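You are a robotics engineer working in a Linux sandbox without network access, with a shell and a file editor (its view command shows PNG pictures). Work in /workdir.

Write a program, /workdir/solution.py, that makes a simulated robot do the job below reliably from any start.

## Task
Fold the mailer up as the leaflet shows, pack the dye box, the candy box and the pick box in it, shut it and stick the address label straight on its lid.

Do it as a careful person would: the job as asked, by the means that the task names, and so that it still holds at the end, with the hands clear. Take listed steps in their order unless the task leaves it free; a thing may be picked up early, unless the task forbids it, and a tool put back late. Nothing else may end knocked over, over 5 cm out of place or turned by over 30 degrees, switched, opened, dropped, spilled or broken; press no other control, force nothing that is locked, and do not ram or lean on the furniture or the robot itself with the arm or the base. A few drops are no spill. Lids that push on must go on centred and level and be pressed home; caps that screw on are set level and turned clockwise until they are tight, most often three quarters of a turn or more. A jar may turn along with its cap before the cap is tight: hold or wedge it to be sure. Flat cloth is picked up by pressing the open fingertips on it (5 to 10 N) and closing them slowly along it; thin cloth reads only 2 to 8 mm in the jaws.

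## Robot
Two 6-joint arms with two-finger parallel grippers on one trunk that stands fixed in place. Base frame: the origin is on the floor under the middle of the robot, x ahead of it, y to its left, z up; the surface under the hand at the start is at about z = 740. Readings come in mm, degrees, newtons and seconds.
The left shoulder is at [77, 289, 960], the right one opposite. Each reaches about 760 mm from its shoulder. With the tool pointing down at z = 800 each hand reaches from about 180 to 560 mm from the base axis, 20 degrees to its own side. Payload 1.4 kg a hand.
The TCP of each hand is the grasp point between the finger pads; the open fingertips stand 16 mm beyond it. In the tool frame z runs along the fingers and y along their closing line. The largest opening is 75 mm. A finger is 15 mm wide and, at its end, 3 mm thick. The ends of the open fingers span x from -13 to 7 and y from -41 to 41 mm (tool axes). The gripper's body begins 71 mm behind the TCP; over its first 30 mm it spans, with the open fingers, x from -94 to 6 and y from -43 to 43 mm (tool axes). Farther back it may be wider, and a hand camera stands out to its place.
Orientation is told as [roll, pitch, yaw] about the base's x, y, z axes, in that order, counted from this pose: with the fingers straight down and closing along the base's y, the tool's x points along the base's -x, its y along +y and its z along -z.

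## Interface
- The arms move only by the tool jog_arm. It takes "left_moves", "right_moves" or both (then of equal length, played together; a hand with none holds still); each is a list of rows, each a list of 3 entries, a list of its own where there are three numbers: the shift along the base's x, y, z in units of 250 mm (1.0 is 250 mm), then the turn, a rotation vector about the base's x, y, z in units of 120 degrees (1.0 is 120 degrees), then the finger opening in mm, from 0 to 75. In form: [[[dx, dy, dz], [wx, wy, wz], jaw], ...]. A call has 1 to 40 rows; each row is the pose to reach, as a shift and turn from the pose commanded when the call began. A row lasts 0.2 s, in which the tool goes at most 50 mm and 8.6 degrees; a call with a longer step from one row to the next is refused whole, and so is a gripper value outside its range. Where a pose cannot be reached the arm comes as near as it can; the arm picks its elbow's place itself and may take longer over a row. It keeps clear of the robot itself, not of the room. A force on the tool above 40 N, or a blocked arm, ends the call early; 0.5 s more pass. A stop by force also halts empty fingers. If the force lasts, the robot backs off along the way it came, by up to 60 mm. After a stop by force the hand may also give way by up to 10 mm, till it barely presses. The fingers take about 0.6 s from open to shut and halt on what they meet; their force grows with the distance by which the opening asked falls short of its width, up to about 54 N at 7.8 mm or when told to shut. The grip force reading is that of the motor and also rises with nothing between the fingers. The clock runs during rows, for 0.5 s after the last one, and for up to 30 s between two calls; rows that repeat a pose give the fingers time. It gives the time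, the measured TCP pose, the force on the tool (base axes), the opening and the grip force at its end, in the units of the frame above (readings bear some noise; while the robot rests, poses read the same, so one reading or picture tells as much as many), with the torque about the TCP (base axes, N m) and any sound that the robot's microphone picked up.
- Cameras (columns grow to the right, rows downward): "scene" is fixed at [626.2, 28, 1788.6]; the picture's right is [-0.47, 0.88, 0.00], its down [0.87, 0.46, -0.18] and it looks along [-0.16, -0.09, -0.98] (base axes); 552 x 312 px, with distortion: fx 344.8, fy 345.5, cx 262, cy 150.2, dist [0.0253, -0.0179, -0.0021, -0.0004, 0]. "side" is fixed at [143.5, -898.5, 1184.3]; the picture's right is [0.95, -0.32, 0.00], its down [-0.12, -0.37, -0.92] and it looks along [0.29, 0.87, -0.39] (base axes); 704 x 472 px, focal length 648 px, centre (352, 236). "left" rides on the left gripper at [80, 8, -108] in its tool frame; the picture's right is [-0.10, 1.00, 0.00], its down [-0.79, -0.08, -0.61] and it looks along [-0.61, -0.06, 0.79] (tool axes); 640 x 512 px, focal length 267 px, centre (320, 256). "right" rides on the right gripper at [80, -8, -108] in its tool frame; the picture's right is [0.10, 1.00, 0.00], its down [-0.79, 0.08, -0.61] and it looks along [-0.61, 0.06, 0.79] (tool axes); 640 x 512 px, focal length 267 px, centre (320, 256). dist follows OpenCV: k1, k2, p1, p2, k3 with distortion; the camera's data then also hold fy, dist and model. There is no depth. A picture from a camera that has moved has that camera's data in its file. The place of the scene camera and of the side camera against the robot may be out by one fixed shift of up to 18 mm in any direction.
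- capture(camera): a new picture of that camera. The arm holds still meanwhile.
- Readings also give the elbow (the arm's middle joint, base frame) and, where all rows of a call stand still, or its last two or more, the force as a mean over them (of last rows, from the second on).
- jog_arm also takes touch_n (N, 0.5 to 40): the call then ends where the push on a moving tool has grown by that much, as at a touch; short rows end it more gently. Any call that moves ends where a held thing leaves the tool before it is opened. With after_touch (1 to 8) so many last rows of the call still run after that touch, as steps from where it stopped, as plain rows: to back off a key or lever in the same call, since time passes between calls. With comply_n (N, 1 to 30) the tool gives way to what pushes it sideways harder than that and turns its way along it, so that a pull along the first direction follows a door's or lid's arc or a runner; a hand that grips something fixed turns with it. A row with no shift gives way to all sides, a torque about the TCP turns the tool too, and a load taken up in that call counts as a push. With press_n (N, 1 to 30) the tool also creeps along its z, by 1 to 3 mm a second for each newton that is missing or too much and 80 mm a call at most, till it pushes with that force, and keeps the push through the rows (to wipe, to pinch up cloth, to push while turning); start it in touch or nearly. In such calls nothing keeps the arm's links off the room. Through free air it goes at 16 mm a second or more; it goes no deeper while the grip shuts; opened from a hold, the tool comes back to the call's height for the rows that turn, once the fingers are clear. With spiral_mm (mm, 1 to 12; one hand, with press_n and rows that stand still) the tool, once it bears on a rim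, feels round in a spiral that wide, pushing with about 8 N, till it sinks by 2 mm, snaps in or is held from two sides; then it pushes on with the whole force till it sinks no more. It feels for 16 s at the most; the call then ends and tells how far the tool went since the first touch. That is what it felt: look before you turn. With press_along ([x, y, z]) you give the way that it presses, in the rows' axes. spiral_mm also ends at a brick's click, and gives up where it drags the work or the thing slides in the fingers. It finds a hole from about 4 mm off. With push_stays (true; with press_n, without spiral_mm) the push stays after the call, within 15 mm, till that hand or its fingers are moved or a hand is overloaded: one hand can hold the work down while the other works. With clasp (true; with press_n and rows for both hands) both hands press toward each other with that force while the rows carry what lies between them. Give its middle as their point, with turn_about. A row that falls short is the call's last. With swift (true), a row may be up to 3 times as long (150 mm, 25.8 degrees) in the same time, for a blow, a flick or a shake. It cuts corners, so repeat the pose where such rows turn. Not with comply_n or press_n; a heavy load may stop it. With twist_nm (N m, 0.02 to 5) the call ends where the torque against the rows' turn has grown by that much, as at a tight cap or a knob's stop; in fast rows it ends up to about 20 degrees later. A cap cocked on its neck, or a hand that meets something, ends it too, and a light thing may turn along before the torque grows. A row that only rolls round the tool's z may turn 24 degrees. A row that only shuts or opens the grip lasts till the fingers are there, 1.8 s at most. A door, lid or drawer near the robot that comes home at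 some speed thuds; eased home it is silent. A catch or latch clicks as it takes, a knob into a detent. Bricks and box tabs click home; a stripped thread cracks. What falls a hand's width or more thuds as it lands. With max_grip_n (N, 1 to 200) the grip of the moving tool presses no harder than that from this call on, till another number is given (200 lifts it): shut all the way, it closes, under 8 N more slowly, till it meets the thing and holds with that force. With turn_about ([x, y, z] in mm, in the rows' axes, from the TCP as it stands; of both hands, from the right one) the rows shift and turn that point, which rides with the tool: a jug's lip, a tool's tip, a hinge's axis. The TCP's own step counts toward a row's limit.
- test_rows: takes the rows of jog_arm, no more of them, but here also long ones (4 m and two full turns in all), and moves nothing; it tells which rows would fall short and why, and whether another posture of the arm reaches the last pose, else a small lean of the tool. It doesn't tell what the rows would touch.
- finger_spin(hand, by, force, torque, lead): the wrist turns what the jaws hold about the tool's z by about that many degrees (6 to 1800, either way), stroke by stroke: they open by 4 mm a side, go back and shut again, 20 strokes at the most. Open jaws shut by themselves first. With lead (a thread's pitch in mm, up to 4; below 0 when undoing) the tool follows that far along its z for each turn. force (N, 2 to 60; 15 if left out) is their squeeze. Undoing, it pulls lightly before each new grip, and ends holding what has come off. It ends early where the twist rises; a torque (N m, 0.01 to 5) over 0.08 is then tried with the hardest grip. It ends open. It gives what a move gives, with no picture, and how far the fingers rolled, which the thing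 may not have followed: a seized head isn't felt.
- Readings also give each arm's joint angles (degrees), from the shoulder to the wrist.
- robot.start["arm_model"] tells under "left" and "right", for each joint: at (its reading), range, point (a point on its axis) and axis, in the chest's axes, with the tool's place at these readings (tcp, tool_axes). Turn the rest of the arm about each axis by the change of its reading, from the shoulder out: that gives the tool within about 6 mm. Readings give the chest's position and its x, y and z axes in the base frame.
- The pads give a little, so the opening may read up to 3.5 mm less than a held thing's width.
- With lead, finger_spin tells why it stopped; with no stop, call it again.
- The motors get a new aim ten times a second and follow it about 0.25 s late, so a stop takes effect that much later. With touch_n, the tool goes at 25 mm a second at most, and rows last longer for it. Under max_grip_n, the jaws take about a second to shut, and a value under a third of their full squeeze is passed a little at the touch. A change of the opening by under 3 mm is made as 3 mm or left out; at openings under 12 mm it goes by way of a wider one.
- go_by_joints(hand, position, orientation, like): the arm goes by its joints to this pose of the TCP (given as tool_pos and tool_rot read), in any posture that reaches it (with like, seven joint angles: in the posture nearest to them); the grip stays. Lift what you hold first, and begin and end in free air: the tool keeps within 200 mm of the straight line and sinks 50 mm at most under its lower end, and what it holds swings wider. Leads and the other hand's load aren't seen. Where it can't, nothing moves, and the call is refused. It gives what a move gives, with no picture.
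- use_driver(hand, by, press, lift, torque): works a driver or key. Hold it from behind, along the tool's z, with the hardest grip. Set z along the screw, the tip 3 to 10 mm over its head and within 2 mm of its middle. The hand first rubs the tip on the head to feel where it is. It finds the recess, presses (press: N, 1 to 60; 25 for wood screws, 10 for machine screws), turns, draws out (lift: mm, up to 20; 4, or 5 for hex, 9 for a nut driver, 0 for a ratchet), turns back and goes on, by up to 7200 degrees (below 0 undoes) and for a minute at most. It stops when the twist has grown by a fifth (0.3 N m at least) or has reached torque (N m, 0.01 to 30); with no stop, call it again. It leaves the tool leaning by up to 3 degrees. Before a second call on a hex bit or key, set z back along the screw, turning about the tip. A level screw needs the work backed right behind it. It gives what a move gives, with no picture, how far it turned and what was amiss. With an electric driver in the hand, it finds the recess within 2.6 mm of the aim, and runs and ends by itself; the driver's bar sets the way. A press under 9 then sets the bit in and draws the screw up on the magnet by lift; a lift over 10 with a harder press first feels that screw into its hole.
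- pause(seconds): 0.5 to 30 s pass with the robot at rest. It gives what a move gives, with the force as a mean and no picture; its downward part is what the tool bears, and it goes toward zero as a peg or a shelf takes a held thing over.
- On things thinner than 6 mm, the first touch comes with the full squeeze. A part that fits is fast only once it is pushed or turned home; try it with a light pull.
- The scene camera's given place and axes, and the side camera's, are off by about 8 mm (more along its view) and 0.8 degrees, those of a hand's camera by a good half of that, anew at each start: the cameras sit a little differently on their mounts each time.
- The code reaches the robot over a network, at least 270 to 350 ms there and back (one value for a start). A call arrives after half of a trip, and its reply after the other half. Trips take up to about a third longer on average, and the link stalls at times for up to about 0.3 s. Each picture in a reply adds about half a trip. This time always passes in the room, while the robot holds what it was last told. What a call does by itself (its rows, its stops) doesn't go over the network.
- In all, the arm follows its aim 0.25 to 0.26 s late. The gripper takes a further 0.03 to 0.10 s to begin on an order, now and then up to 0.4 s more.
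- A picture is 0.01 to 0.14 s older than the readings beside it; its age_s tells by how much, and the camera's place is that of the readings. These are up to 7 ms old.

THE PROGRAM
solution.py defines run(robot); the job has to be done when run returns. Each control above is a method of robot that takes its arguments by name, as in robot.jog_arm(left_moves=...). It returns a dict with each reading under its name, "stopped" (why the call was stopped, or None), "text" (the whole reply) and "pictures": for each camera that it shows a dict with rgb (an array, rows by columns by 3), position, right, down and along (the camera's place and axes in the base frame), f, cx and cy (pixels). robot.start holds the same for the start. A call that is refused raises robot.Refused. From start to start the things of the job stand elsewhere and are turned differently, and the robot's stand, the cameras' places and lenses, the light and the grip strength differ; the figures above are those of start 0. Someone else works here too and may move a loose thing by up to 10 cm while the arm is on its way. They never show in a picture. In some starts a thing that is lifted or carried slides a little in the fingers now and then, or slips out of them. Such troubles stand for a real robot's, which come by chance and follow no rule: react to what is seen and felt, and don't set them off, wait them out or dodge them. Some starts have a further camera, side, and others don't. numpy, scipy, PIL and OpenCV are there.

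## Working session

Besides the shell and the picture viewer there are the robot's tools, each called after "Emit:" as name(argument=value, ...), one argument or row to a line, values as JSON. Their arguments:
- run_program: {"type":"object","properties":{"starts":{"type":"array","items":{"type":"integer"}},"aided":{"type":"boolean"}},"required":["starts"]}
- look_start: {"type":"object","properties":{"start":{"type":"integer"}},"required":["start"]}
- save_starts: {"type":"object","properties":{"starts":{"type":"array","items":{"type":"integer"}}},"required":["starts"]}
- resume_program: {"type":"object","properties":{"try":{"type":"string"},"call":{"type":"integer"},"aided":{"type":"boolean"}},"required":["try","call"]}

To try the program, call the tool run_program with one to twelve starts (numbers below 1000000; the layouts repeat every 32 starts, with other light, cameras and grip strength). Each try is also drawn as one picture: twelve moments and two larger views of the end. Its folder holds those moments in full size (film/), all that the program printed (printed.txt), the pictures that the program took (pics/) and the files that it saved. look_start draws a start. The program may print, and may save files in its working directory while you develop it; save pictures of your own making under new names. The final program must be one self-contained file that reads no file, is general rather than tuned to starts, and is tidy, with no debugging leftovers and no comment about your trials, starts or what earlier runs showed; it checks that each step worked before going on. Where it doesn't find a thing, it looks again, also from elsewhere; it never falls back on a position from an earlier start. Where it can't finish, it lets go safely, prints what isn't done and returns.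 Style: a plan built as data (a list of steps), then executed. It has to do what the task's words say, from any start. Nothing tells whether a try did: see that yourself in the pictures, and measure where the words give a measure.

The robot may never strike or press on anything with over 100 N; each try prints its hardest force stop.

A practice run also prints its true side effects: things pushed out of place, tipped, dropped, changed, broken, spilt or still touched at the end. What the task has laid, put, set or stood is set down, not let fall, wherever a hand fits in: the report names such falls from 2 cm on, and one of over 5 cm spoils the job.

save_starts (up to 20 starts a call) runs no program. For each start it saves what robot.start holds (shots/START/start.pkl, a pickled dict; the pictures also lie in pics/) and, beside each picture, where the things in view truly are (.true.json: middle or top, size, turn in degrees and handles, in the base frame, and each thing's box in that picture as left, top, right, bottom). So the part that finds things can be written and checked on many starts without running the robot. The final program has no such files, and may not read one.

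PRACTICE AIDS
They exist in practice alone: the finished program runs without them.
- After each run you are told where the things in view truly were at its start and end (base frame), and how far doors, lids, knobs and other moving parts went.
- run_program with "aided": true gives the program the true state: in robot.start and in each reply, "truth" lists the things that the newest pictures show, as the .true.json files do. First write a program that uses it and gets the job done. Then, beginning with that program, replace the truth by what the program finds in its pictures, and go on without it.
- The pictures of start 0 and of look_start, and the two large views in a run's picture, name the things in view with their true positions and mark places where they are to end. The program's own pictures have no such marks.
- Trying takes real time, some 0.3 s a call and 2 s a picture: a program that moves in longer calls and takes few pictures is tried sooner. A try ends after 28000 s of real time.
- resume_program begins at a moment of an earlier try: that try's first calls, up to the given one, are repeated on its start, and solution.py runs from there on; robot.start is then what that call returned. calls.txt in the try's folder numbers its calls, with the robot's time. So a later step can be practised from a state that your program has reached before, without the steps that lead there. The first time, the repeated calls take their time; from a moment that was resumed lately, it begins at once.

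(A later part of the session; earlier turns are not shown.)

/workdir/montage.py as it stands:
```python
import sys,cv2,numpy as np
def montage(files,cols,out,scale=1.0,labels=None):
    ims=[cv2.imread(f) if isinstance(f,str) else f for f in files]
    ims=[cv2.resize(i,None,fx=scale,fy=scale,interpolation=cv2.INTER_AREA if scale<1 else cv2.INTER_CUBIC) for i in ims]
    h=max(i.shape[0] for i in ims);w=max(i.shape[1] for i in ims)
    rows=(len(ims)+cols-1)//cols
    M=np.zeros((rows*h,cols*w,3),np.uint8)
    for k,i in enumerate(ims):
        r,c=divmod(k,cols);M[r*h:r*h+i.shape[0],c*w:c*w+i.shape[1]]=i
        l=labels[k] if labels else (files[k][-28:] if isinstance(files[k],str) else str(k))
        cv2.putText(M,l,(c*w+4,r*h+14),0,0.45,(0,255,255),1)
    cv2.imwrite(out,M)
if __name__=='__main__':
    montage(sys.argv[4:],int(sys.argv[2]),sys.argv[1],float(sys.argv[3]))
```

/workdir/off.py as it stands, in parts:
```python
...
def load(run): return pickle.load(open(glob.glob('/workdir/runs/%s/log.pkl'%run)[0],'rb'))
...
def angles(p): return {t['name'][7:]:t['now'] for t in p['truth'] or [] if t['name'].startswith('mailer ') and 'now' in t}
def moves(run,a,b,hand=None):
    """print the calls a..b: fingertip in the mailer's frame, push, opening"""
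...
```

View /workdir/v/a.png

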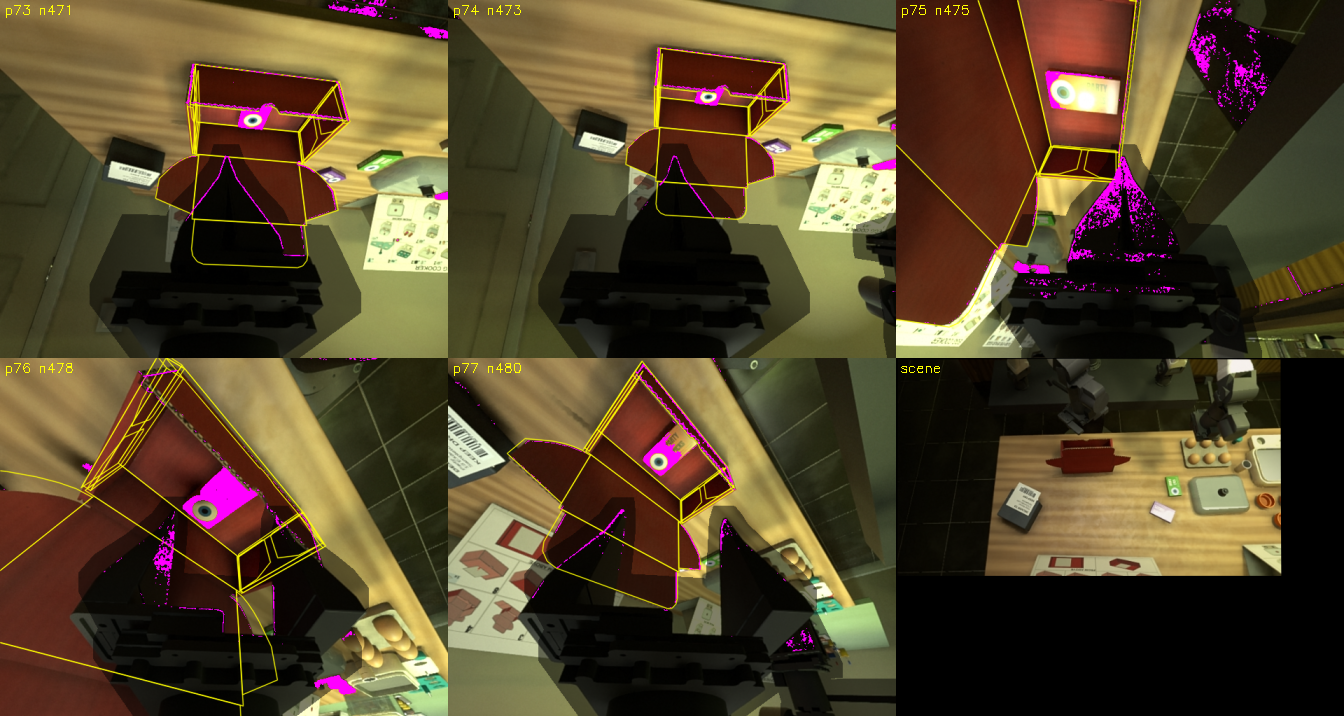

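```bash
cd /workdir; cat > t.py <<'E'
from off import *
moves('135_start15',416,475,'right')
L=load('135_start15');print([(i,p['n'],p['cam']) for i,p in enumerate(L['pics'])][64:72])
for i in (66,67,68): print({k:v for k,v in angles(L['pics'][i]).items() if abs(v)>3},[t for t in L['pics'][i]['truth'] if t['name']=='mailer'])
print('27');moves('135_start27',376,412,'right')
E
python3 t.py
```

```text
417 879 grip:417  r tip [  64.5 -114.6  170.6] jaw 0.0 push [-1.  3. -4.] F [-2. -3. -0.]  
418 880 travel:411  r tip [ 130.2 -109.6  168.8] jaw 0.0 push [-1. -1.  3.] F [3. 1. 1.]  
420 883 travel:411  r tip [ 147.2 -160.5  216.6] jaw 0.0 push [ 1.  1. -2.] F [ 1. -0.  0.]  
422 886 travel:411  r tip [267.4 -17.4  79. ] jaw 0.0 push [-1. -2.  2.] F [-2.  1.  1.]  
423 888 roll:1782  r tip [272.4 -24.3  26.6] jaw 0.0 push [-2.  2. -0.] F [-3.  2.  1.]  
424 889 roll:1783  r tip [266.  -21.    9.2] jaw 0.0 push [-1.  0.  0.] F [-1.  1.  2.]  
425 894 roll:1784  r tip [122.8 -20.9  72.8] jaw 59.7 push [-5.  6. -2.] F [ 2. -4. -2.]  
426 898 roll:1785  r tip [95.1 23.1 31.4] jaw 42.7 push [ 2. 11. -9.] F [-2.  1.  2.]  
427 900 press_home:1790  r tip [93.2 29.5 33.9] jaw 19.9 push [ 0.  6. -6.] F [-0.  1.  3.]  
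428 901 press_home:1792  r tip [97.8 29.7 33.6] jaw 8.7 push [ 0.  2. -4.] F [2. 3. 3.]  
429 903 grip:417  r tip [97.8 30.4 33.8] jaw 9.2 push [ 1.  0. -2.] F [-4.  1.  0.]  
430 906 press_home:1799  r tip [97.  29.5 30.7] jaw 9.2 push [  1.  -3. -10.] F [-4. -0. 11.]  
431 907 press_home:1799  r tip [97.  30.2 28.9] jaw 9.4 push [  1.  -1. -13.] F [-5. -1. 12.]  
432 909 press_home:1799  r tip [97.2 30.6 27.3] jaw 9.4 push [  1.   3. -16.] F [-7. -2. 20.]  
433 910 press_home:1799  r tip [97.4 30.9 26.8] jaw 9.4 push [  1.   8. -22.] F [-11.  -2.  25.]  
434 912 press_home:1805  r tip [95.4 29.1 30.8] jaw 14.5 push [ 1. -6.  6.] F [ 2.  0. -4.]  
435 914 press_home:1792  r tip [98.5 29.9 30.8] jaw 8.8 push [ 0. -7.  7.] F [3. 2. 0.]  
436 916 grip:417  r tip [98.  29.2 30.7] jaw 9.4 push [ 0. -6.  6.] F [ 4.  2. -1.]  
437 919 press_home:1799  r tip [98.3 27.8 28.2] jaw 9.4 push [ 1. -5. -6.] F [-5. -0.  8.]  
438 920 press_home:1799  r tip [98.7 28.1 27.6] jaw 9.4 push [  1.   2. -14.] F [-6.  0. 15.]  
439 922 press_home:1799  r tip [98.6 29.5 26.7] jaw 9.4 push [  1.   3. -17.] F [-8. -2. 22.]  
440 923 press_home:1799  r tip [98.5 29.6 26.2] jaw 9.4 push [  1.   8. -21.] F [-10.  -3.  26.]  
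441 925 press_home:1805  r tip [97.1 28.4 30.8] jaw 14.5 push [ 1. -3.  3.] F [ 2.  2. -4.]  
442 927 press_home:1792  r tip [98.9 29.1 31.3] jaw 8.8 push [-0. -3.  2.] F [ 3.  3. -0.]  
443 929 grip:417  r tip [98.4 28.7 31.4] jaw 9.5 push [ 0. -2.  1.] F [2. 1. 0.]  
444 932 press_home:1799  r tip [98.7 26.7 27.6] jaw 9.5 push [ 1. -4. -7.] F [-6. -2. 11.]  
445 933 press_home:1799  r tip [99.3 27.2 26.1] jaw 9.9 push [  1.   0. -12.] F [-5. -2. 16.]  
446 935 press_home:1799  r tip [98.6 27.3 25.6] jaw 9.9 push [  1.   8. -20.] F [-11.  -5.  28.]  
447 937 press_home:1805  r tip [97.5 28.3 30. ] jaw 15.0 push [ 0. -4.  5.] F [-1.  0. -3.]  
448 939 press_home:1792  r tip [99.8 28.7 30.4] jaw 8.8 push [-1. -3.  4.] F [4. 4. 0.]  
449 940 grip:417  r tip [98.9 27.9 30.3] jaw 9.2 push [-0. -2.  2.] F [3. 2. 0.]  
450 943 press_home:1799  r tip [98.6 26.5 27.4] jaw 9.2 push [ 1. -3. -8.] F [-4. -2. 10.]  
451 945 press_home:1799  r tip [100.1  28.   27.1] jaw 9.2 push [  0.   1. -13.] F [-8.  2. 15.]  
452 946 press_home:1799  r tip [99.8 28.4 26.4] jaw 9.2 push [  0.   6. -19.] F [-9. -1. 24.]  
453 948 press_home:1799  r tip [99.8 28.3 25.6] jaw 9.2 push [  0.   8. -21.] F [-11.  -1.  30.]  
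454 950 press_home:1805  r tip [98.  29.1 30.9] jaw 14.3 push [ 1. -6.  5.] F [ 3.  2. -4.]  
455 952 press_home:1792  r tip [100.1  29.3  30.6] jaw 8.8 push [ 0. -7.  6.] F [ 2.  2. -0.]  
456 954 grip:417  r tip [99.7 29.3 30.7] jaw 9.5 push [ 0. -7.  6.] F [ 1.  1. -1.]  
457 956 press_home:1799  r tip [98.3 27.2 28. ] jaw 9.5 push [ 1. -5. -7.] F [-1. -0.  9.]  
458 958 press_home:1799  r tip [100.1  28.5  26.7] jaw 9.5 push [  1.  -2. -10.] F [-8. -3. 17.]  
459 959 press_home:1799  r tip [99.7 28.4 25.9] jaw 9.5 push [  0.   4. -16.] F [-12.  -5.  26.]  
460 961 press_home:1805  r tip [98.3 29.9 29.9] jaw 14.6 push [  1. -12.  12.] F [ 1.  0. -3.]  
461 963 grip:417  r tip [98.1 29.5 29.5] jaw 39.8 push [  1. -12.  12.] F [ 1.  0. -1.]  
462 965 nudge:420  r tip [ 90.6 -33.2  85.3] jaw 39.8 push [  2. -17.  16.] F [ 2.  1. -3.]  
463 966 anchor:501  r tip [ 90.9 -33.3  85.3] jaw 39.8 push [-0.  1. -1.] F [-1. -1. -1.]  
464 968 grip:417  r tip [ 91.  -33.2  85.3] jaw 39.8 push [-0.  1. -0.] F [-0.  1. -0.]  
465 971 travel:411  r tip [ 130.7 -106.3  170.8] jaw 0.0 push [ 0. -3.  3.] F [2. 3. 1.]  
467 974 travel:411  r tip [269.  -15.2  77.1] jaw 0.0 push [ 0. -4.  6.] F [-3.  1. -0.]  
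468 975 roll:1782  r tip [272.5 -23.9  28.6] jaw 0.0 push [-5.  2. -5.] F [-2.  2.  1.]  
469 977 roll:1783  r tip [267.1 -20.9  11.7] jaw 0.0 push [-5.  1. -6.] F [-0. -0.  2.]  
470 981 roll:1784  r tip [121.7 -17.8  75.8] jaw 60.0 push [-4.  4. -3.] F [ 3. -1. -1.]  
471 985 roll:1785  r tip [82.  33.8 44. ] jaw 43.9 push [  6.   4. -11.] F [-11.  -1.  14.]  
472 988 press_home:1790  r tip [90.9 32.1 35.5] jaw 18.5 push [0. 0. 0.] F [-1. -2.  0.]  stopped in row 6 (right hand): the held 
473 990 press_home:1792  r tip [95.6 29.4 33.5] jaw 8.7 push [ 1.  2. -4.] F [-0.  1.  4.]  
474 992 grip:417  r tip [95.6 29.5 33.3] jaw 9.7 push [ 2.  0. -2.] F [-1.  0.  2.]  
475 995 press_home:1799  r tip [95.1 29.3 29.4] jaw 10.2 push [ 2. -6. -5.] F [-3. -0.  9.]  
[(64, 405, 'left'), (65, 416, 'right'), (66, 419, 'right'), (67, 421, 'right'), (68, 466, 'right'), (69, 520, 'right'), (70, 554, 'right'), (71, 602, 'scene')]
{'left back ear': 89.7, 'left front ear': 88.4, 'back wall': 92.3, 'left inner wall': 18.5, 'front wall': 85.7, 'lid': -4.0, 'right front ear': 87.8} [{'name': 'mailer', 'centre': [422.0, -55.0, 741.0], 'size': [206.0, 118.0, 3.0], 'yaw': -93.0, 'tilt': 0, 'foot_top_z': [740.0, 743.0]}]
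{'left back ear': 89.8, 'left front ear': 88.5, 'back wall': 92.3, 'left inner wall': 18.5, 'front wall': 85.7, 'lid': -3.9, 'right back ear': 87.0} [{'name': 'mailer', 'centre': [422.0, -55.0, 741.0], 'size': [206.0, 118.0, 3.0], 'yaw': -93.0, 'tilt': 0, 'foot_top_z': [740.0, 743.0]}]
{'left back ear': 96.2, 'left front ear': 98.7, 'back wall': 91.6, 'left inner wall': 18.4, 'front wall': 85.7, 'right inner wall': 69.6} [{'name': 'mailer', 'centre': [429.0, -53.0, 742.0], 'size': [206.0, 118.0, 3.0], 'yaw': -98.0, 'tilt': 0, 'foot_top_z': [740.0, 743.0]}]
27
377 816 grip:417  r tip [  59.6 -117.   169.7] jaw 0.0 push [-1.  2. -2.] F [-0.  1.  0.]  
378 817 travel:411  r tip [ 131.3 -109.5  170.1] jaw 0.0 push [-0. -0.  0.] F [ 0.  0. -1.]  
380 820 travel:411  r tip [268.5 -14.8  79.4] jaw 0.0 push [-2. -3.  1.] F [-1.  0. -0.]  
381 822 roll:1782  r tip [271.4 -22.1  29.2] jaw 0.0 push [-4.  2. -5.] F [-2.  0.  1.]  
382 823 roll:1783  r tip [266.  -19.7  21.6] jaw 0.0 push [-17.   3. -26.] F [-13. -12.  28.]  
383 825 roll:1784  r tip [246.6 -12.8  20. ] jaw 0.0 push [0. 0. 0.] F [-5.  2. 13.]  stopped in row 4 (right hand): the force
384 827 grip:417  r tip [236.6 -18.2  35.7] jaw 38.0 push [ -9.   8. -23.] F [-12.   2.  25.]  
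385 829 nudge:420  r tip [308.4 -27.9  77.1] jaw 39.9 push [-0.  1.  1.] F [ 0. -0. -2.]  
386 830 anchor:501  r tip [308.9 -27.9  77.4] jaw 39.9 push [-1.  0. -2.] F [-2.  1. -0.]  
387 832 grip:417  r tip [308.9 -27.7  77.4] jaw 39.9 push [-1.  0. -2.] F [-1.  0. -0.]  
388 834 travel:411  r tip [196.5 -77.8 133.8] jaw 0.0 push [0. 0. 0.] F [1. 0. 1.]  
390 838 travel:411  r tip [157.3 -69.  133.1] jaw 0.0 push [0. 0. 0.] F [2. 0. 0.]  
392 850 travel:411  r tip [165.8 -67.9 133.8] jaw 0.0 push [0. 0. 0.] F [ 0. -1. -2.]  
394 856 travel:411  r tip [268.8 -14.4  78.1] jaw 0.0 push [-1. -5.  6.] F [-0.  1. -0.]  
395 857 anchor:501  r tip [267.4 -16.4  78.2] jaw 0.0 push [ 1.  1. -0.] F [ 4. -1. -1.]  
396 858 travel:414  r tip [266.7 -18.5  79.2] jaw 0.0 push [-1. -1.  1.] F [-2.  2.  1.]  
397 860 roll:1782  r tip [272.2 -21.4  26.6] jaw 0.0 push [-2. -0.  2.] F [-2.  2.  1.]  
398 862 roll:1783  r tip [265.3 -18.3  21.1] jaw 0.0 push [-13.   1. -22.] F [-13. -10.  25.]  
399 866 roll:1784  r tip [121.  -15.6  75.3] jaw 60.1 push [1. 2. 1.] F [ 2. -1. -2.]  
400 870 roll:1785  r tip [102.5  24.8  31.2] jaw 42.0 push [-0.  7. -6.] F [-1. -2.  2.]  
401 872 press_home:1790  r tip [95.6 25.7 29.7] jaw 19.9 push [-0.  5. -4.] F [1. 0. 3.]  
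402 874 press_home:1792  r tip [100.2  26.9  29.8] jaw 0.0 push [-1. -0.  2.] F [-1. -0.  3.]  
403 876 grip:417  r tip [101.4  26.5  29.7] jaw 39.9 push [-0. -0.  1.] F [-1.  0.  2.]  
404 878 nudge:420  r tip [100.6  28.2  99.1] jaw 39.9 push [ 1. -8.  6.] F [-0.  0. -3.]  
405 879 anchor:501  r tip [101.2  26.9  98.4] jaw 39.9 push [-0.  3. -3.] F [1. 1. 1.]  
406 881 grip:417  r tip [101.3  26.8  98.2] jaw 39.9 push [-1.  3. -3.] F [1. 1. 1.]  
407 884 travel:411  r tip [ 130.  -108.9  170.8] jaw 0.0 push [-0. -1. -1.] F [2. 2. 1.]  
409 887 travel:411  r tip [ 192.3 -101.9  164.3] jaw 0.0 push [0. 0. 0.] F [-0.  1.  2.]  
410 889 grip:417  r tip [ 190.3 -102.4  163.3] jaw 39.9 push [ 1. -1.  4.] F [2. 1. 0.]  
411 891 nudge:420  r tip [ 189.2 -140.4  237.9] jaw 39.9 push [ 4. -5.  9.] F [-0. -1. -3.]  
412 892 anchor:501  r tip [ 190.3 -141.   237.1] jaw 39.9 push [-0.  0.  2.] F [-1. -1. -0.]  
```

```bash
cd /workdir; ls; wc -l src/*.py; cat src/l_label.py; cat src/z_plan.py
```

```text
__pycache__
build.py
calfit.py
chk.py
cl.py
comp.py
dev.py
dry.py
ed.py
ev.py
exp.py
geo.py
job.py
kin.py
lib.py
montage.py
ms.py
off.py
old
ops.py
ops2.py
ops3.py
ops4.py
ops5.py
ops6.py
ops7.py
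ops8.py
ops9.py
palm.py
pics
probe_an.py
rect.py
reg.py
regress.py
rig.py
runs
scenes.py
shots
solution.py
src
st.py
start0
states
survey.py
t.py
t1.py
t2.py
t3.py
t4.py
t5.py
tabs.py
tops.py
truths.py
v
vis.py
   121 src/a_geometry.py
   382 src/b_arm.py
   126 src/c_mailer.py
   272 src/d_view.py
   127 src/d_view2.py
   109 src/e_rig.py
   113 src/f_survey.py
   107 src/g_place.py
   148 src/h_fold.py
   369 src/i_fold.py
   293 src/j_pack.py
   157 src/k_shut.py
   102 src/l_label.py
    67 src/z_plan.py
  2493 total


# ---------------------------------------------------------------- the label

LID_TOP = 72
ON_LABEL = Spot((34, 18, LID_TOP), ry(25))
HANGING = (0, -6, 6)        # u, v and yaw at which the drooping label shows when it is held right


def label_hold(lean, jaw=0, peeled=0):
    """The fingers on both faces of the label's free corner, in the label's frame."""
    tip = vec(16, 0, LABEL_HEIGHT) + ry(-peeled) @ (vec(18, -16, 0) + rx(lean) @ (0, 0, 15))
    return Spot(tip, ry(-peeled) @ rx(lean) @ rz(90), jaw)


def label_on_lid(above, jaw=0, back=0):
    """The same hold, with the label over the middle of the lid."""
    return Spot(vec(34, -12 - back, LID_TOP + above) + rx(68) @ (0, 0, 15), rx(68) @ rz(90), jaw)


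def labelling_work(job):
    return done_by(job.rig.right, [label_on_lid(1), label_on_lid(60, back=40)], ON_LABEL)


def look_for_label(job, hand):
    """Finds the label on its feeder anew from close by, or else from farther up."""
    last = job.label
    for distance, radius in ((200, 130), (300, 260)):
        view = job.picture_of(hand, last, LABEL_HEIGHT, distance)
        place = find_label([view], Chart.around(last, radius, 2.0))
        if place:
            job.label = place
            return look_for_label(job, hand) if place.distance(last) > 50 else None
    raise Trouble("the label is not to be found")


def take_label(job):
    """Pinches the label's free corner and peels it off the feeder."""
    hand = job.rig.right
    rest(hand.other)
    look_for_label(job, hand)

    def spots(lean):
        around = label_hold(lean, 44)
        return [around.shifted(v=-40, z=70), around.shifted(v=-35), around, label_hold(lean, peeled=20)]

    lean = max(range(40, 76, 5), key=lambda lean: min(hand.leeway(spots(lean), job.label), 8) - abs(lean - 55) / 10)
    with hand.working_in(job.label):
        hand.travel(spots(lean)[0])
        hand.go(spots(lean)[1], rest=1)
        hand.go(label_hold(lean, 44), speed=50, rest=2)
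        hand.go(label_hold(lean), rest=6, max_grip_n=200)
        hand.go(label_hold(lean, peeled=10), label_hold(lean, peeled=20).shifted(z=4), speed=10, spin=10, rest=2)
        hand.go(label_hold(lean, peeled=20).shifted(z=25), label_hold(lean).shifted(v=-20, z=90), speed=30, rest=1)
    view = job.rig.shoot(hand)
    if view.cover([job.label.to_base(rectangle(LABEL, LABEL, LABEL_HEIGHT))], (white(view) - 0.5) * view.open) > 0:
        raise Trouble("the label has stayed on the feeder")


def aim_label(job):
    """The frame in which the right hand lays the label down so that it comes to lie straight, however it is held."""
    mailer = job.mailer
    seen = find_label_over(job.picture(job.rig.left, ON_LABEL.backed(150)), mailer, LID_TOP + 40)
    wanted = Frame(*mailer.to_base((*HANGING[:2], 0))[:2], mailer.yaw + HANGING[2])
    if not seen or not 1 < max(seen.distance(wanted) / 8, abs(seen.yaw - wanted.yaw) / 7) < 4:
        return mailer
    return Frame(*wanted.to_base(seen.to_local(mailer.origin))[:2], mailer.yaw + wanted.yaw - seen.yaw)


def stick_label(job):
    """Lays the label on the lid. The left hand holds it down while the right one draws out from under it."""
    left, right = job.rig.hands
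    job.look(left, BEFORE.shifted(z=60))
    rest(left)
    right.travel(label_on_lid(100), 120)
    right.go(label_on_lid(55), speed=60, rest=3)
    with right.working_in(aim_label(job)):
        right.go(label_on_lid(55), speed=40, rest=2)
        right.go(label_on_lid(8), speed=20, rest=2)
        right.go(label_on_lid(1).pressing(2), speed=20, rest=4)
        with held_down(left, ON_LABEL.pressing(10)):
            right.go(label_on_lid(3, 10), rest=4)
            right.go(label_on_lid(13, 10, 25), speed=20, rest=2)
            right.go(label_on_lid(60, 10, 40))
    rest(right)


def press_label(job):
    """Sees that the label lies straight on the lid, and presses it down all over."""
    hand = job.rig.right
    job.look(hand, BEFORE.shifted(z=60))
    label = find_label_over(job.picture(hand, ON_LABEL.backed(110)), job.mailer, LID_TOP)
    if not label or abs(label.yaw - job.mailer.yaw) > 10 or label.distance(job.mailer) > 40:
        raise Trouble("the label does not lie straight on the lid")
    spots = [Spot((u, v, LID_TOP + 1), rx(10)) for v in (0, 32, -32) for u in (0, 32, -32)]
    with hand.working_in(label):
        hand.travel(spots[0].shifted(z=50))
        for spot in spots:
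            hand.go(spot.shifted(z=14), speed=80)
            hand.go(spot.shifted(z=4), spot.pressing(9), speed=40, rest=3)
            hand.go(spot.shifted(z=14), speed=80)
    rest(hand)


# ---------------------------------------------------------------- the plan

PLAN = [
    ("look round", survey, ()),
    ("lay the blank out", lay_out, ()),
    ("fold the right back ear", fold_back_ear, ("right",)),
    ("crease the right inner wall", crease_inner_wall, ("right",)),
    ("fold the left back ear", fold_back_ear, ("left",)),
    ("crease the left inner wall", crease_inner_wall, ("left",)),
    ("crease the front wall", crease_front_wall, ()),
    ("fold the front wall", fold_front_wall, ()),
    ("fold the right front ear", fold_front_ear, ("right",)),
    ("fold the left front ear", fold_front_ear, ("left",)),
    ("lift the back wall", raise_back_wall, ("left", BACK_WALL[1])),
    ("raise the back wall", raise_back_wall, ("right", BACK_WALL[2])),
    ("stand the back wall up", raise_back_wall, ("left", BACK_WALL[3])),
    ("set the back wall upright", set_back_wall_upright, ()),
    ("roll the right wall", fold_right_wall, ()),
    ("roll the left wall", fold_left_wall, ()),
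    ("pack the pick box", pack_box, ("pick box",)),
    ("pack the candy box", pack_box, ("candy box",)),
    ("pack the dye box", pack_box, ("dye box",)),
    ("fold the right wing", fold_wing, ("right",)),
    ("fold the left wing", fold_wing, ("left",)),
    ("fold the tuck flap", fold_flap, ()),
    ("shut the lid", shut_lid, ()),
    ("take the label", take_label, ()),
    ("stick the label on", stick_label, ()),
    ("press the label down", press_label, ()),
]


def let_go(job):
    """Opens the fingers a little and takes the hands up, clear of the work, but for one that keeps the back wall up."""
    for hand in job.rig.hands:
        for _ in range(0 if hand is job.keeper else 3):
            try:
                hand.nudge((0, 0, 4), speed=20, max_grip_n=200)
                hand.leave(min(75, hand.opening + 28), np.clip(180 - hand.spot().tip[2], 1, 70))
                rest(hand)
                break
            except Trouble as trouble:
                print(f"While letting go: {trouble}")


def perform(job, title, action, arguments, attempts=3):
    """Does one step of the plan, and begins it anew if it goes wrong. Tells whether it is done."""
    for _ in range(attempts):
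        try:
            action(job, *[getattr(job.rig, str(argument), argument) for argument in arguments])
            return True
        except Trouble as trouble:
            print(f"Could not {title}: {trouble}")
            let_go(job)
    return False


def run(robot):
    job = Job(robot)
    for index, step in enumerate(PLAN):
        if not perform(job, *step):
            job.keeper = None
            let_go(job)
            print("Not done:", ", ".join(title for title, _, _ in PLAN[index:]))
            return
```

```bash
cd /workdir; cat src/a_geometry.py src/b_arm.py
```

```text
"""Folds the mailer, packs the three boxes in it, shuts it and sticks the address label on its lid.

Lengths are in mm, angles in degrees and forces in N. Hand poses are written for the right hand in a
frame on the table (u to the right, v away from the robot, z up) and are mirrored for the left hand.
"""
import copy
import itertools
import math
import re
from contextlib import contextmanager, suppress
from dataclasses import dataclass, replace

import cv2
import numpy as np
from scipy import ndimage
from scipy.spatial.transform import Rotation

TABLE = 740.0
UPRIGHT = np.eye(3)


class Trouble(Exception):
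    """A step did not go as it should."""


class OutOfReach(Trouble):
    """A hand did not get to where it was sent."""


# ---------------------------------------------------------------- geometry

def vec(*values):
    return np.array(values, float)


def rotation(vector):
    return cv2.Rodrigues(np.radians(np.asarray(vector, float)))[0]


def rotation_vector(matrix):
    return Rotation.from_matrix(matrix).as_rotvec(degrees=True)


def rx(angle):
    return rotation((angle, 0, 0))


def ry(angle):
    return rotation((0, angle, 0))


def rz(angle):
    return rotation((0, 0, angle))


def polar(angle):
    return vec(math.cos(math.radians(angle)), math.sin(math.radians(angle)))


def wrap(angle, period=360):
    return (angle + period / 2) % period - period / 2


def corners(*spans):
    return np.array(list(itertools.product(*spans)), float)


def rectangle(length, width, height=0, shift=0):
    return vec((1, 1, 0), (-1, 1, 0), (-1, -1, 0), (1, -1, 0)) * vec(length, width, 0) / 2 + vec(0, shift, height)


def dense(polygons, step=12):
    """Points along the outlines of polygons."""
    return np.vstack([np.linspace(start, end, 1 + int(np.linalg.norm(end - start) / step), endpoint=False)
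                      for polygon in polygons for start, end in zip(polygon, np.roll(polygon, -1, axis=0))])


@dataclass
class Frame:
    """A place on the table. At a yaw of -90 its v axis points straight away from the robot."""
    x: float
    y: float
    yaw: float = -90.0

    @property
    def origin(self):
        return vec(self.x, self.y, TABLE)

    @property
    def axes(self):
        return rz(self.yaw)

    def to_base(self, points):
        return np.asarray(points, float) @ self.axes.T + self.origin

    def to_local(self, points):
        return (np.asarray(points, float) - self.origin) @ self.axes

    def place(self):
        return Frame(self.x, self.y, self.yaw)

    def put(self, other):
        self.x, self.y, self.yaw = other.x, other.y, other.yaw

    def distance(self, other):
        return math.hypot(self.x - other.x, self.y - other.y)


def climb(score, start, steps, rounds=3):
    """Pattern search for the highest score near start."""
    best, steps = np.array(start, float), np.array(steps, float)
    top = score(best)
    for _ in range(rounds):
        for _ in range(12):
            trials = [best + sign * step for step in np.diag(steps) for sign in (1, -1)]
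            scores = [score(trial) for trial in trials]
            if max(scores) <= top:
                break
            best, top = trials[int(np.argmax(scores))], max(scores)
        steps /= 2
    return best, top


# ---------------------------------------------------------------- arms

TIP = 16.0                                              # fingertips beyond the TCP
WRIST = vec(44, 0, 166.3)                               # the TCP from the wrist, in tool axes
CAMERA_PITCH = 37.7
DOWN = (0, 0, -1)
LEVEL = np.diag([-1.0, 1.0, -1.0])                      # tool axes at roll, pitch, yaw = 0
PLAIN = vec((0, -1, 0), (-1, 0, 0), (0, 0, -1))         # the same in a frame at a yaw of -90
JOINT_RANGE = vec((-148, 173), (-88, 118), (22, 175), (-88, 88), (2, 178), (-118, 118))
STIFFNESS = vec(320, 320, 320, 36, 15, 12)              # N m per radian
SAG = vec(0, 1.5, 0.8, 3.1, 8.0, 1.7)                   # bend beyond the readings, per metre of the hand's lever
FOOT = corners((120, 170), range(-450, 451, 30), (TABLE + 70, TABLE + 118))     # the robot's foot, which the arms keep off
FINGER = ((16, -5.5, 2), (-6, -29, 5.5), (-28, -56, 14), (-44, -94, 23), (-55, -94, 24.5))  # z, least x, thickness


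def forward(side, angles):
    """TCP, tool axes, joint points and joint axes of the left (side 1) or right (side -1) arm."""
    y = 300 * side
    points = vec((60, y, 960), (80, y, 960), (80, y, 1224), (20, y, 1469), (20, y, 1543), (20, y, 1543))
    axes = vec((0, 0, -side), (0, 1, 0), (0, 1, 0), (0, 1, 0), (-side, 0, 0), (0, 1, 0))
    turn, shift = UPRIGHT, np.zeros(3)
    for i, angle in enumerate(angles):
        step = rotation(axes[i] * angle)
        placed = turn @ points[i] + shift
        axes[i], turn = turn @ axes[i], turn @ step
        shift, points[i] = placed - turn @ points[i], placed
    return turn @ vec(64, 133.7 * side, 1543) + shift, turn @ vec((1, 0, 0), (0, 0, -side), (0, side, 0)), points, axes


def inverse(side, position, axes):
    """Joint angles for a tool pose, or None beyond the arm's length."""
    wx, wy, wz = (position - axes @ WRIST - (60, 300 * side, 960)).tolist()
    (xx, yx, zx), (xy, yy, zy), (xz, yz, zz) = axes.tolist()
    swing = math.atan2(wy, wx)
    cos, sin = math.cos(swing), math.sin(swing)
    pitch = math.atan2(zx * cos + zy * sin, zz) % math.tau
    out, up = math.hypot(wx, wy) - 20 - 74 * math.sin(pitch), wz - 74 * math.cos(pitch)
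    upper, fore = 264, math.hypot(60, 245)
    bend = (out ** 2 + up ** 2 - upper ** 2 - fore ** 2) / (2 * upper * fore)
    if abs(bend) > 1:
        return None
    bend = math.acos(bend)
    shoulder = math.atan2(out, up) - math.atan2(fore * math.sin(bend), upper + fore * math.cos(bend))
    elbow = bend + math.atan2(60, 245)
    tilt = math.acos(max(-1, min(1, side * (zx * sin - zy * cos))))
    a, b, c = cos * math.cos(pitch), sin * math.cos(pitch), -math.sin(pitch)
    roll = side * math.atan2(a * yx + b * yy + c * yz, a * xx + b * xy + c * xz)
    return np.degrees((-side * swing, shoulder, elbow, pitch - shoulder - elbow, tilt, roll))


def leeway(side, position, axes):
    """How far the joints stay within their ranges."""
    angles = inverse(side, position, axes)
    if angles is None:
        return -60.0
    return min((angles - JOINT_RANGE[:, 0]).min(), (JOINT_RANGE[:, 1] - angles).min())


def within_reach(side, position, axes):
    """The pose itself, or the nearest one pitched or rolled about the fingertips that the arm reaches."""
    if leeway(side, position, axes) > 0.5:
        return position, axes
    tip = position + TIP * axes[:, 2]
    across = vec(300 * side - tip[1], tip[0] - 60, 0)
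    for angle, axis, sign in itertools.product(range(1, 50), (across / np.linalg.norm(across), axes[:, 2]), (1, -1)):
        turned = rotation(axis * angle * sign) @ axes
        if leeway(side, tip - TIP * turned[:, 2], turned) > 0.5:
            return tip - TIP * turned[:, 2], turned
    raise OutOfReach("a pose is out of reach")


def levers(side, angles, point=None):
    """Joint torques in N m per newton at a point, or else at the hand's centre of mass."""
    position, axes, points, joint_axes = forward(side, angles)
    point = position - axes @ (30, 0, 85) if point is None else point
    return np.cross(joint_axes, (point - points) / 1000)


class Calibration:
    """How an arm truly stands: shift and turn of its base, joint offsets, shift and turn of its camera."""
    USUAL = vec(1.8, 0, -1, 0, -1, 0, 0, 0.2, 0.1, 0.1, 0, 0, 0, 0, 0, 0, 0, 0)
    SPREAD = vec(9, 2.5, 1, 0.35, 0.5, 0.4, 0.5, 0.5, 0.4, 1.9, 1.6, 2.8, 3, 3.5, 12, 0.4, 0.4, 0.4)

    def __init__(self, side, values=USUAL):
        self.side, self.values, self.offsets = side, values, values[6:12]
        self.mount = np.r_[ry(-CAMERA_PITCH) @ values[12:15], values[15:]]
        shoulder = vec(60, 300 * side, 960)
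        self.turn = rotation(values[3:6])
        self.shift = values[:3] + shoulder - self.turn @ shoulder

    def bend(self, angles):
        return self.offsets + SAG * (levers(self.side, angles) @ DOWN)

    def true_pose(self, angles):
        """TCP, tool axes and joint points at these joint readings."""
        position, axes, points, _ = forward(self.side, angles + self.bend(angles))
        return self.turn @ position + self.shift, self.turn @ axes, points @ self.turn.T + self.shift

    def readings(self, position, axes):
        """The joint readings at which the tool truly has this pose, or a near one."""
        angles = inverse(self.side, *within_reach(self.side, self.turn.T @ (position - self.shift), self.turn.T @ axes))
        return angles - self.bend(angles)

    def camera_pose(self, view):
        """Where the hand's camera truly was for a picture."""
        (read, read_axes), (position, axes, _) = forward(self.side, view.angles)[:2], self.true_pose(view.angles)
        position = position + axes @ (read_axes.T @ (view.given.position - read) + self.mount[:3])
        return position, axes @ rotation(self.mount[3:]) @ read_axes.T @ view.given.axes

    def fingertip_pixels(self, view):
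        """Where the open fingertips show in a picture."""
        position, axes = forward(self.side, view.angles)[:2]
        camera = view.given.moved(np.r_[axes @ self.mount[:3], axes @ self.mount[3:]])
        return camera.project(corners((6,), (-39.2, 39.2), (15.5,)) @ axes.T + position)


def gripper_parts(jaw):
    """The gripper as convex sets of points in tool axes: finger pieces, body, motor and camera."""
    parts = [np.vstack([corners((x, 6.5), (sign * jaw / 2, sign * (jaw / 2 + thick)), (z,)) for z, x, thick in pair])
             for pair in zip(FINGER, FINGER[1:]) for sign in (1, -1)]
    motor = vec(*[(*(30 * polar(angle) - (44, 0)), z) for angle in range(0, 360, 45) for z in (-81, -205)])
    return parts + [corners((-94, 7), (-43, 43), (-53, -81)), motor, corners((-15, 108), (-20, 20), (-106, -140))]


def gap(points, side, position, axes, jaw):
    """How far the gripper and the wrist's motor are from the nearest of these points; negative if one is within them."""
    half = max(43, jaw / 2 + 24)
    middles = vec((-11, 0, 5), (-25, 0, -17), (-44, 0, -54), (-44, 0, -160), (46, 0, -123))
    sizes = vec((18, jaw / 2 + 6, 11), (32, jaw / 2 + 14, 11), (51, half, 27), (30, 30, 80), (62, 20, 17))
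    wrist = position - axes @ WRIST
    out = np.cross(axes[:, 2], (300 * side - wrist[1], wrist[0] - 60, 0))
    out /= np.linalg.norm(out)
    motor = np.abs((points - wrist - 52 * out) @ np.c_[out, axes[:, 2], np.cross(out, axes[:, 2])]) - (52, 33, 33)
    beyond = np.vstack([motor, *(np.abs((points - position) @ axes - middles[:, None]) - sizes[:, None])])
    return (np.linalg.norm(np.maximum(beyond, 0), axis=1) + np.minimum(beyond.max(axis=1), 0)).min()


def between(start, end, step, turn_step):
    """Evenly spaced poses after one pose up to another."""
    shift, turn = end[0] - start[0], rotation_vector(end[1] @ start[1].T)
    count = math.ceil(max(np.linalg.norm(shift) / step, np.linalg.norm(turn) / turn_step, 1e-6))
    return [(start[0] + share * shift, rotation(share * turn) @ start[1]) for share in np.arange(1, count + 1) / count]


@dataclass
class Spot:
    """A pose of the hand, given by where a fingertip is."""
    tip: tuple
    turn: np.ndarray = None     # from fingers down, closing along u
    jaw: float = 0
    push: tuple = (0, 0, 0)     # force that the tip is to exert
    finger: int = 0             # which tip: 0 midway; unturned, 1 is the outer and -1 the inner one
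    grip: float = None          # opening to ask for, where the card is to keep the fingers at jaw

    def __post_init__(self):
        self.tip = np.array(self.tip, float)
        self.turn = UPRIGHT if self.turn is None else self.turn

    def shifted(self, u=0, v=0, z=0):
        return replace(self, tip=self.tip + (u, v, z))

    def backed(self, distance):
        """The same pose, drawn back along the fingers."""
        return replace(self, tip=self.tip + distance * self.turn[:, 2])

    def centred(self):
        """The same pose, given by the point between the fingertips."""
        return replace(self, tip=self.tip - self.turn[:, 0] * self.finger * self.jaw / 2, finger=0)

    def raised(self):
        """Higher by as much as a leaning fingertip's corner hangs below its middle."""
        return self.shifted(z=6 * abs(self.turn[2, 1]))

    def pressing(self, force):
        return replace(self, push=(0, 0, -force))

    def opened(self, jaw):
        return replace(self, jaw=jaw, grip=None)


class Hand:
    """One arm. It keeps track of its commanded pose and allows for the give of its joints."""

    def __init__(self, rig, name, frame):
        self.rig, self.name, self.frame = rig, name, frame
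        self.side = 1 if name == "left" else -1
        self.mirror = np.diag([-self.side, 1.0, 1.0])
        self.calibration, self.wood = Calibration(self.side), None
        self.aim, self.sure, self.jaw = self.reading(), True, min(75.0, self.opening)

    @property
    def other(self):
        return self.rig.right if self.side == 1 else self.rig.left

    @property
    def opening(self):
        return self.rig.last[self.name + "_opening"]

    @property
    def force(self):
        return np.linalg.norm(self.rig.last[self.name + "_contact_force"])

    @contextmanager
    def working_in(self, frame):
        usual, self.frame = self.frame, frame
        try:
            yield
        finally:
            self.frame = usual

    def reading(self):
        turn = Rotation.from_euler("xyz", self.rig.last[self.name + "_tool_rot"], degrees=True).as_matrix()
        return vec(*self.rig.last[self.name + "_tool_pos"]), turn @ LEVEL

    def angles(self):
        return inverse(self.side, *self.reading())

    def true_pose(self):
        return self.calibration.true_pose(self.angles())

    def spot(self, finger=0):
        """Where the hand is now, in its frame."""
        position, axes = self.true_pose()[:2]
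        turn = self.mirror @ self.frame.axes.T @ axes @ np.diag([1, -self.side, 1]) @ PLAIN.T
        tip = self.mirror @ self.frame.to_local(position) + turn @ vec(finger * self.opening / 2, 0, -TIP)
        return Spot(tip, turn, self.opening, finger=finger, grip=self.jaw)

    def pose(self, spot, frame=None):
        """TCP and tool axes for a spot."""
        frame = frame or self.frame
        centre = spot.tip - spot.turn @ vec(spot.finger * spot.jaw / 2, 0, -TIP)
        axes = frame.axes @ self.mirror @ spot.turn @ PLAIN @ np.diag([1, -self.side, 1])
        return frame.to_base(self.mirror @ centre), axes

    def leeway(self, spots, frame=None):
        return min(leeway(self.side, *self.pose(spot, frame)) for spot in spots)

    def command(self, spot, frame=None):
        """The pose and opening to command so that the hand comes to the spot and pushes as it says."""
        frame = frame or self.frame
        angles = self.calibration.readings(*self.pose(spot, frame))
        position, axes = forward(self.side, angles)[:2]
        tip = position + axes @ (0, self.side * spot.finger * spot.jaw / 2, TIP)
        torque = levers(self.side, angles, tip) @ frame.axes @ self.mirror @ spot.push
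        position, axes = forward(self.side, angles + np.degrees(torque / STIFFNESS))[:2]
        return position, axes, spot.jaw if spot.grip is None else spot.grip

    def push(self):
        """The force that the fingertips exert, from how far the joints trail their command."""
        position, axes = self.reading()
        angles, aimed = self.angles(), inverse(self.side, *within_reach(self.side, *self.aim))
        weight = 1 / vec(1, 1, 1, 0.15, 0.1, 0.1)
        lever = levers(self.side, angles, position + TIP * axes[:, 2]) * weight[:, None]
        force = np.linalg.lstsq(lever, np.radians(aimed - angles) * STIFFNESS * weight, rcond=None)[0]
        return self.mirror @ self.frame.axes.T @ force

    def go(self, *spots, **options):
        return self.follow([self.command(spot) for spot in spots], **options)

    def risk(self, pose, jaw, obstacles):
        """Grows as a pose comes near to obstacles or to the ends of the joints' ranges."""
        return max(0, 25 - gap(obstacles, self.side, *pose, jaw)) ** 2 + 30 * max(0, 2 - leeway(self.side, *pose))

    def travel(self, spot, speed=240, rest=0):
        """Goes to a spot through free air, over or round the mailer and the other hand."""
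        mailer, obstacles = self.rig.mailer, self.rig.obstacles(self)
        start, goal, jaw = self.true_pose()[:2], self.pose(spot), max(spot.jaw, self.opening)

        def moved(pose, height, out=-np.inf, front=np.inf):
            u, v, z = self.mirror @ mailer.to_local(pose[0])
            return mailer.to_base(self.mirror @ (max(u, out), min(v, front), max(z, height))), pose[1]

        def cost(way):
            legs = list(zip([start] + way, way + [goal]))
            if max(np.linalg.norm(rotation_vector(a[1] @ b[1].T)) for a, b in legs) > 160:
                return np.inf
            return sum(self.risk(pose, jaw, obstacles) + 3 for leg in legs for pose in between(*leg, 30, 12))

        end = self.command(spot)
        halfway = forward(self.side, (self.angles() + self.calibration.readings(*goal)) / 2)[1]
        ways = [[], [((start[0] + goal[0]) / 2, halfway)]]
        for height in (120, 200, 260):
            first, last = moved(start, height), moved(goal, height)
            ways += [[first], [last], [first, last], [first, ((first[0] + last[0]) / 2, halfway), last],
                     [first, moved(start, height, 290), moved(goal, height, 290), last]]
            ways += [[first, (moved(start, height, 280, -50)[0], axes), last] for axes in (start[1], goal[1], halfway)]
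        vias = [(*forward(self.side, self.calibration.readings(*pose))[:2], self.jaw) for pose in min(ways, key=cost)]
        self.follow(vias + [end], speed=speed, rest=rest)
        if not self.sure:
            self.anchor()
            self.follow([end], speed=speed, rest=rest)

    def grip(self, jaw, rest=3, **options):
        return self.follow([(*self.aim, jaw)], rest=rest, **options)

    def nudge(self, shift, **options):
        return self.follow([(self.aim[0] + shift, self.aim[1], self.jaw)], **options)

    def follow(self, goals, speed=200, spin=40, rest=0, **options):
        """Moves through commanded poses, then stands still for so many rows. Returns what was heard."""
        rows = [(*within_reach(self.side, *pose), goal[2])
                for start, goal in zip([self.aim] + goals, goals) for pose in between(start, goal, speed / 5, spin / 5)]
        rows += rows[-1:] * rest
        heard = ""
        while rows:
            rows = [(*pose, rows[0][2]) for pose in between(self.aim, rows[0], 49, 8.4)[:-1]] + rows
            done = self.send(rows[:40], options)
            rows, heard = rows[done:], heard + str(self.rig.last.get("heard") or "")
        return heard

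    def send(self, rows, options):
        """One jog call. Returns how many of the rows are done."""
        start, start_axes = self.aim
        moves = [[((position - start) / 250).tolist(), (rotation_vector(axes @ start_axes.T) / 120).tolist(), float(jaw)]
                 for position, axes, jaw in rows]
        reply = self.rig.call("jog_arm", **{self.name + "_moves": moves}, **options)
        stopped = str(reply["stopped"] or "")
        row = re.search(r"row (\d+)", stopped)
        done = min(max(int(row.group(1)), 1), len(rows)) if row else len(rows)
        position, axes, self.jaw = rows[done - 1]
        reached = self.reading()
        if "press_n" in options:
            position, self.sure = vec(*position[:2], reached[0][2] - max(0, reply[self.name + "_contact_force"][2]) / 2), False
        self.aim = reached if "now the measured" in stopped else (position, axes)
        if stopped and "left the tool" not in stopped:
            self.aim = reached
            raise Trouble(f"the {self.name} hand was stopped: {stopped}")
        if "out of reach" in reply["text"]:
            short = max(np.linalg.norm(position - reached[0]), 2.5 * np.linalg.norm(rotation_vector(axes @ reached[1].T)))
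            self.aim, self.sure = reached if short > 14 else self.aim, False
            if short > 28:
                raise OutOfReach(f"the {self.name} hand does not get to where it is sent")
        return done

    def miss(self, spot, speed=60):
        """Goes to a spot in free air. Returns how far the joints' friction keeps the tip from it."""
        self.go(spot, speed=speed, rest=2)
        return np.clip(spot.tip - self.spot(spot.finger).tip, -7, 7)

    def settle(self, spot):
        """Lowers the fingertips till they press as the spot says. Returns how much higher than the spot that is."""
        height, touch = 3.0, [spot.pressing(0).shifted(z=-3)] * 2
        for _ in range(4):
            self.go(*touch, spot.shifted(z=height), speed=30, rest=1)
            excess, touch = spot.push[2] - self.push()[2] - 3, []
            if abs(excess) < 3:
                break
            height += np.clip(excess / 4, -3, 3)
        return height

    def pinch(self, spot, **options):
        """Shuts the fingers on card."""
        self.go(spot, rest=4, max_grip_n=200, **options)
        if self.opening < 1:
            raise Trouble(f"the {self.name} hand missed the card")

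    def swing(self, spots, force, frames=itertools.repeat(None), **options):
        """Moves on from the first spot through the others while it presses the work down on the table."""
        goals = [self.command(spot, frame) for spot, frame in zip(spots, frames)]
        sunk = vec(0, 0, self.aim[0][2] - goals[0][0][2])
        return self.follow([(position + sunk, axes, jaw) for position, axes, jaw in goals[1:]], speed=60, spin=25,
                           press_n=force, press_along=DOWN, **options)

    def leave(self, jaw=24, distance=90):
        """Lets go and draws back along the fingers, or upward if the robot's foot is near."""
        self.grip(jaw, max_grip_n=200)
        back = -distance * self.aim[1][:, 2]
        clear = gap(FOOT, self.side, self.aim[0] + back, self.aim[1], jaw) > 20
        with suppress(OutOfReach):
            self.nudge(back if clear else (0, 0, 0.8 * distance), speed=150, rest=1)
        self.anchor()

    def anchor(self):
        """Makes the commanded pose certain again after pressing. The hand has to be in free air."""
        position, axes = self.reading()
        angles = Rotation.from_matrix(axes @ LEVEL).as_euler("xyz", degrees=True)
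        with suppress(Trouble):
            self.rig.call("go_by_joints", hand=self.name, position=position.tolist(), orientation=angles.tolist(),
                          like=self.rig.last[self.name + "_joint angles"])
            self.aim, self.sure = (position, axes), True
```

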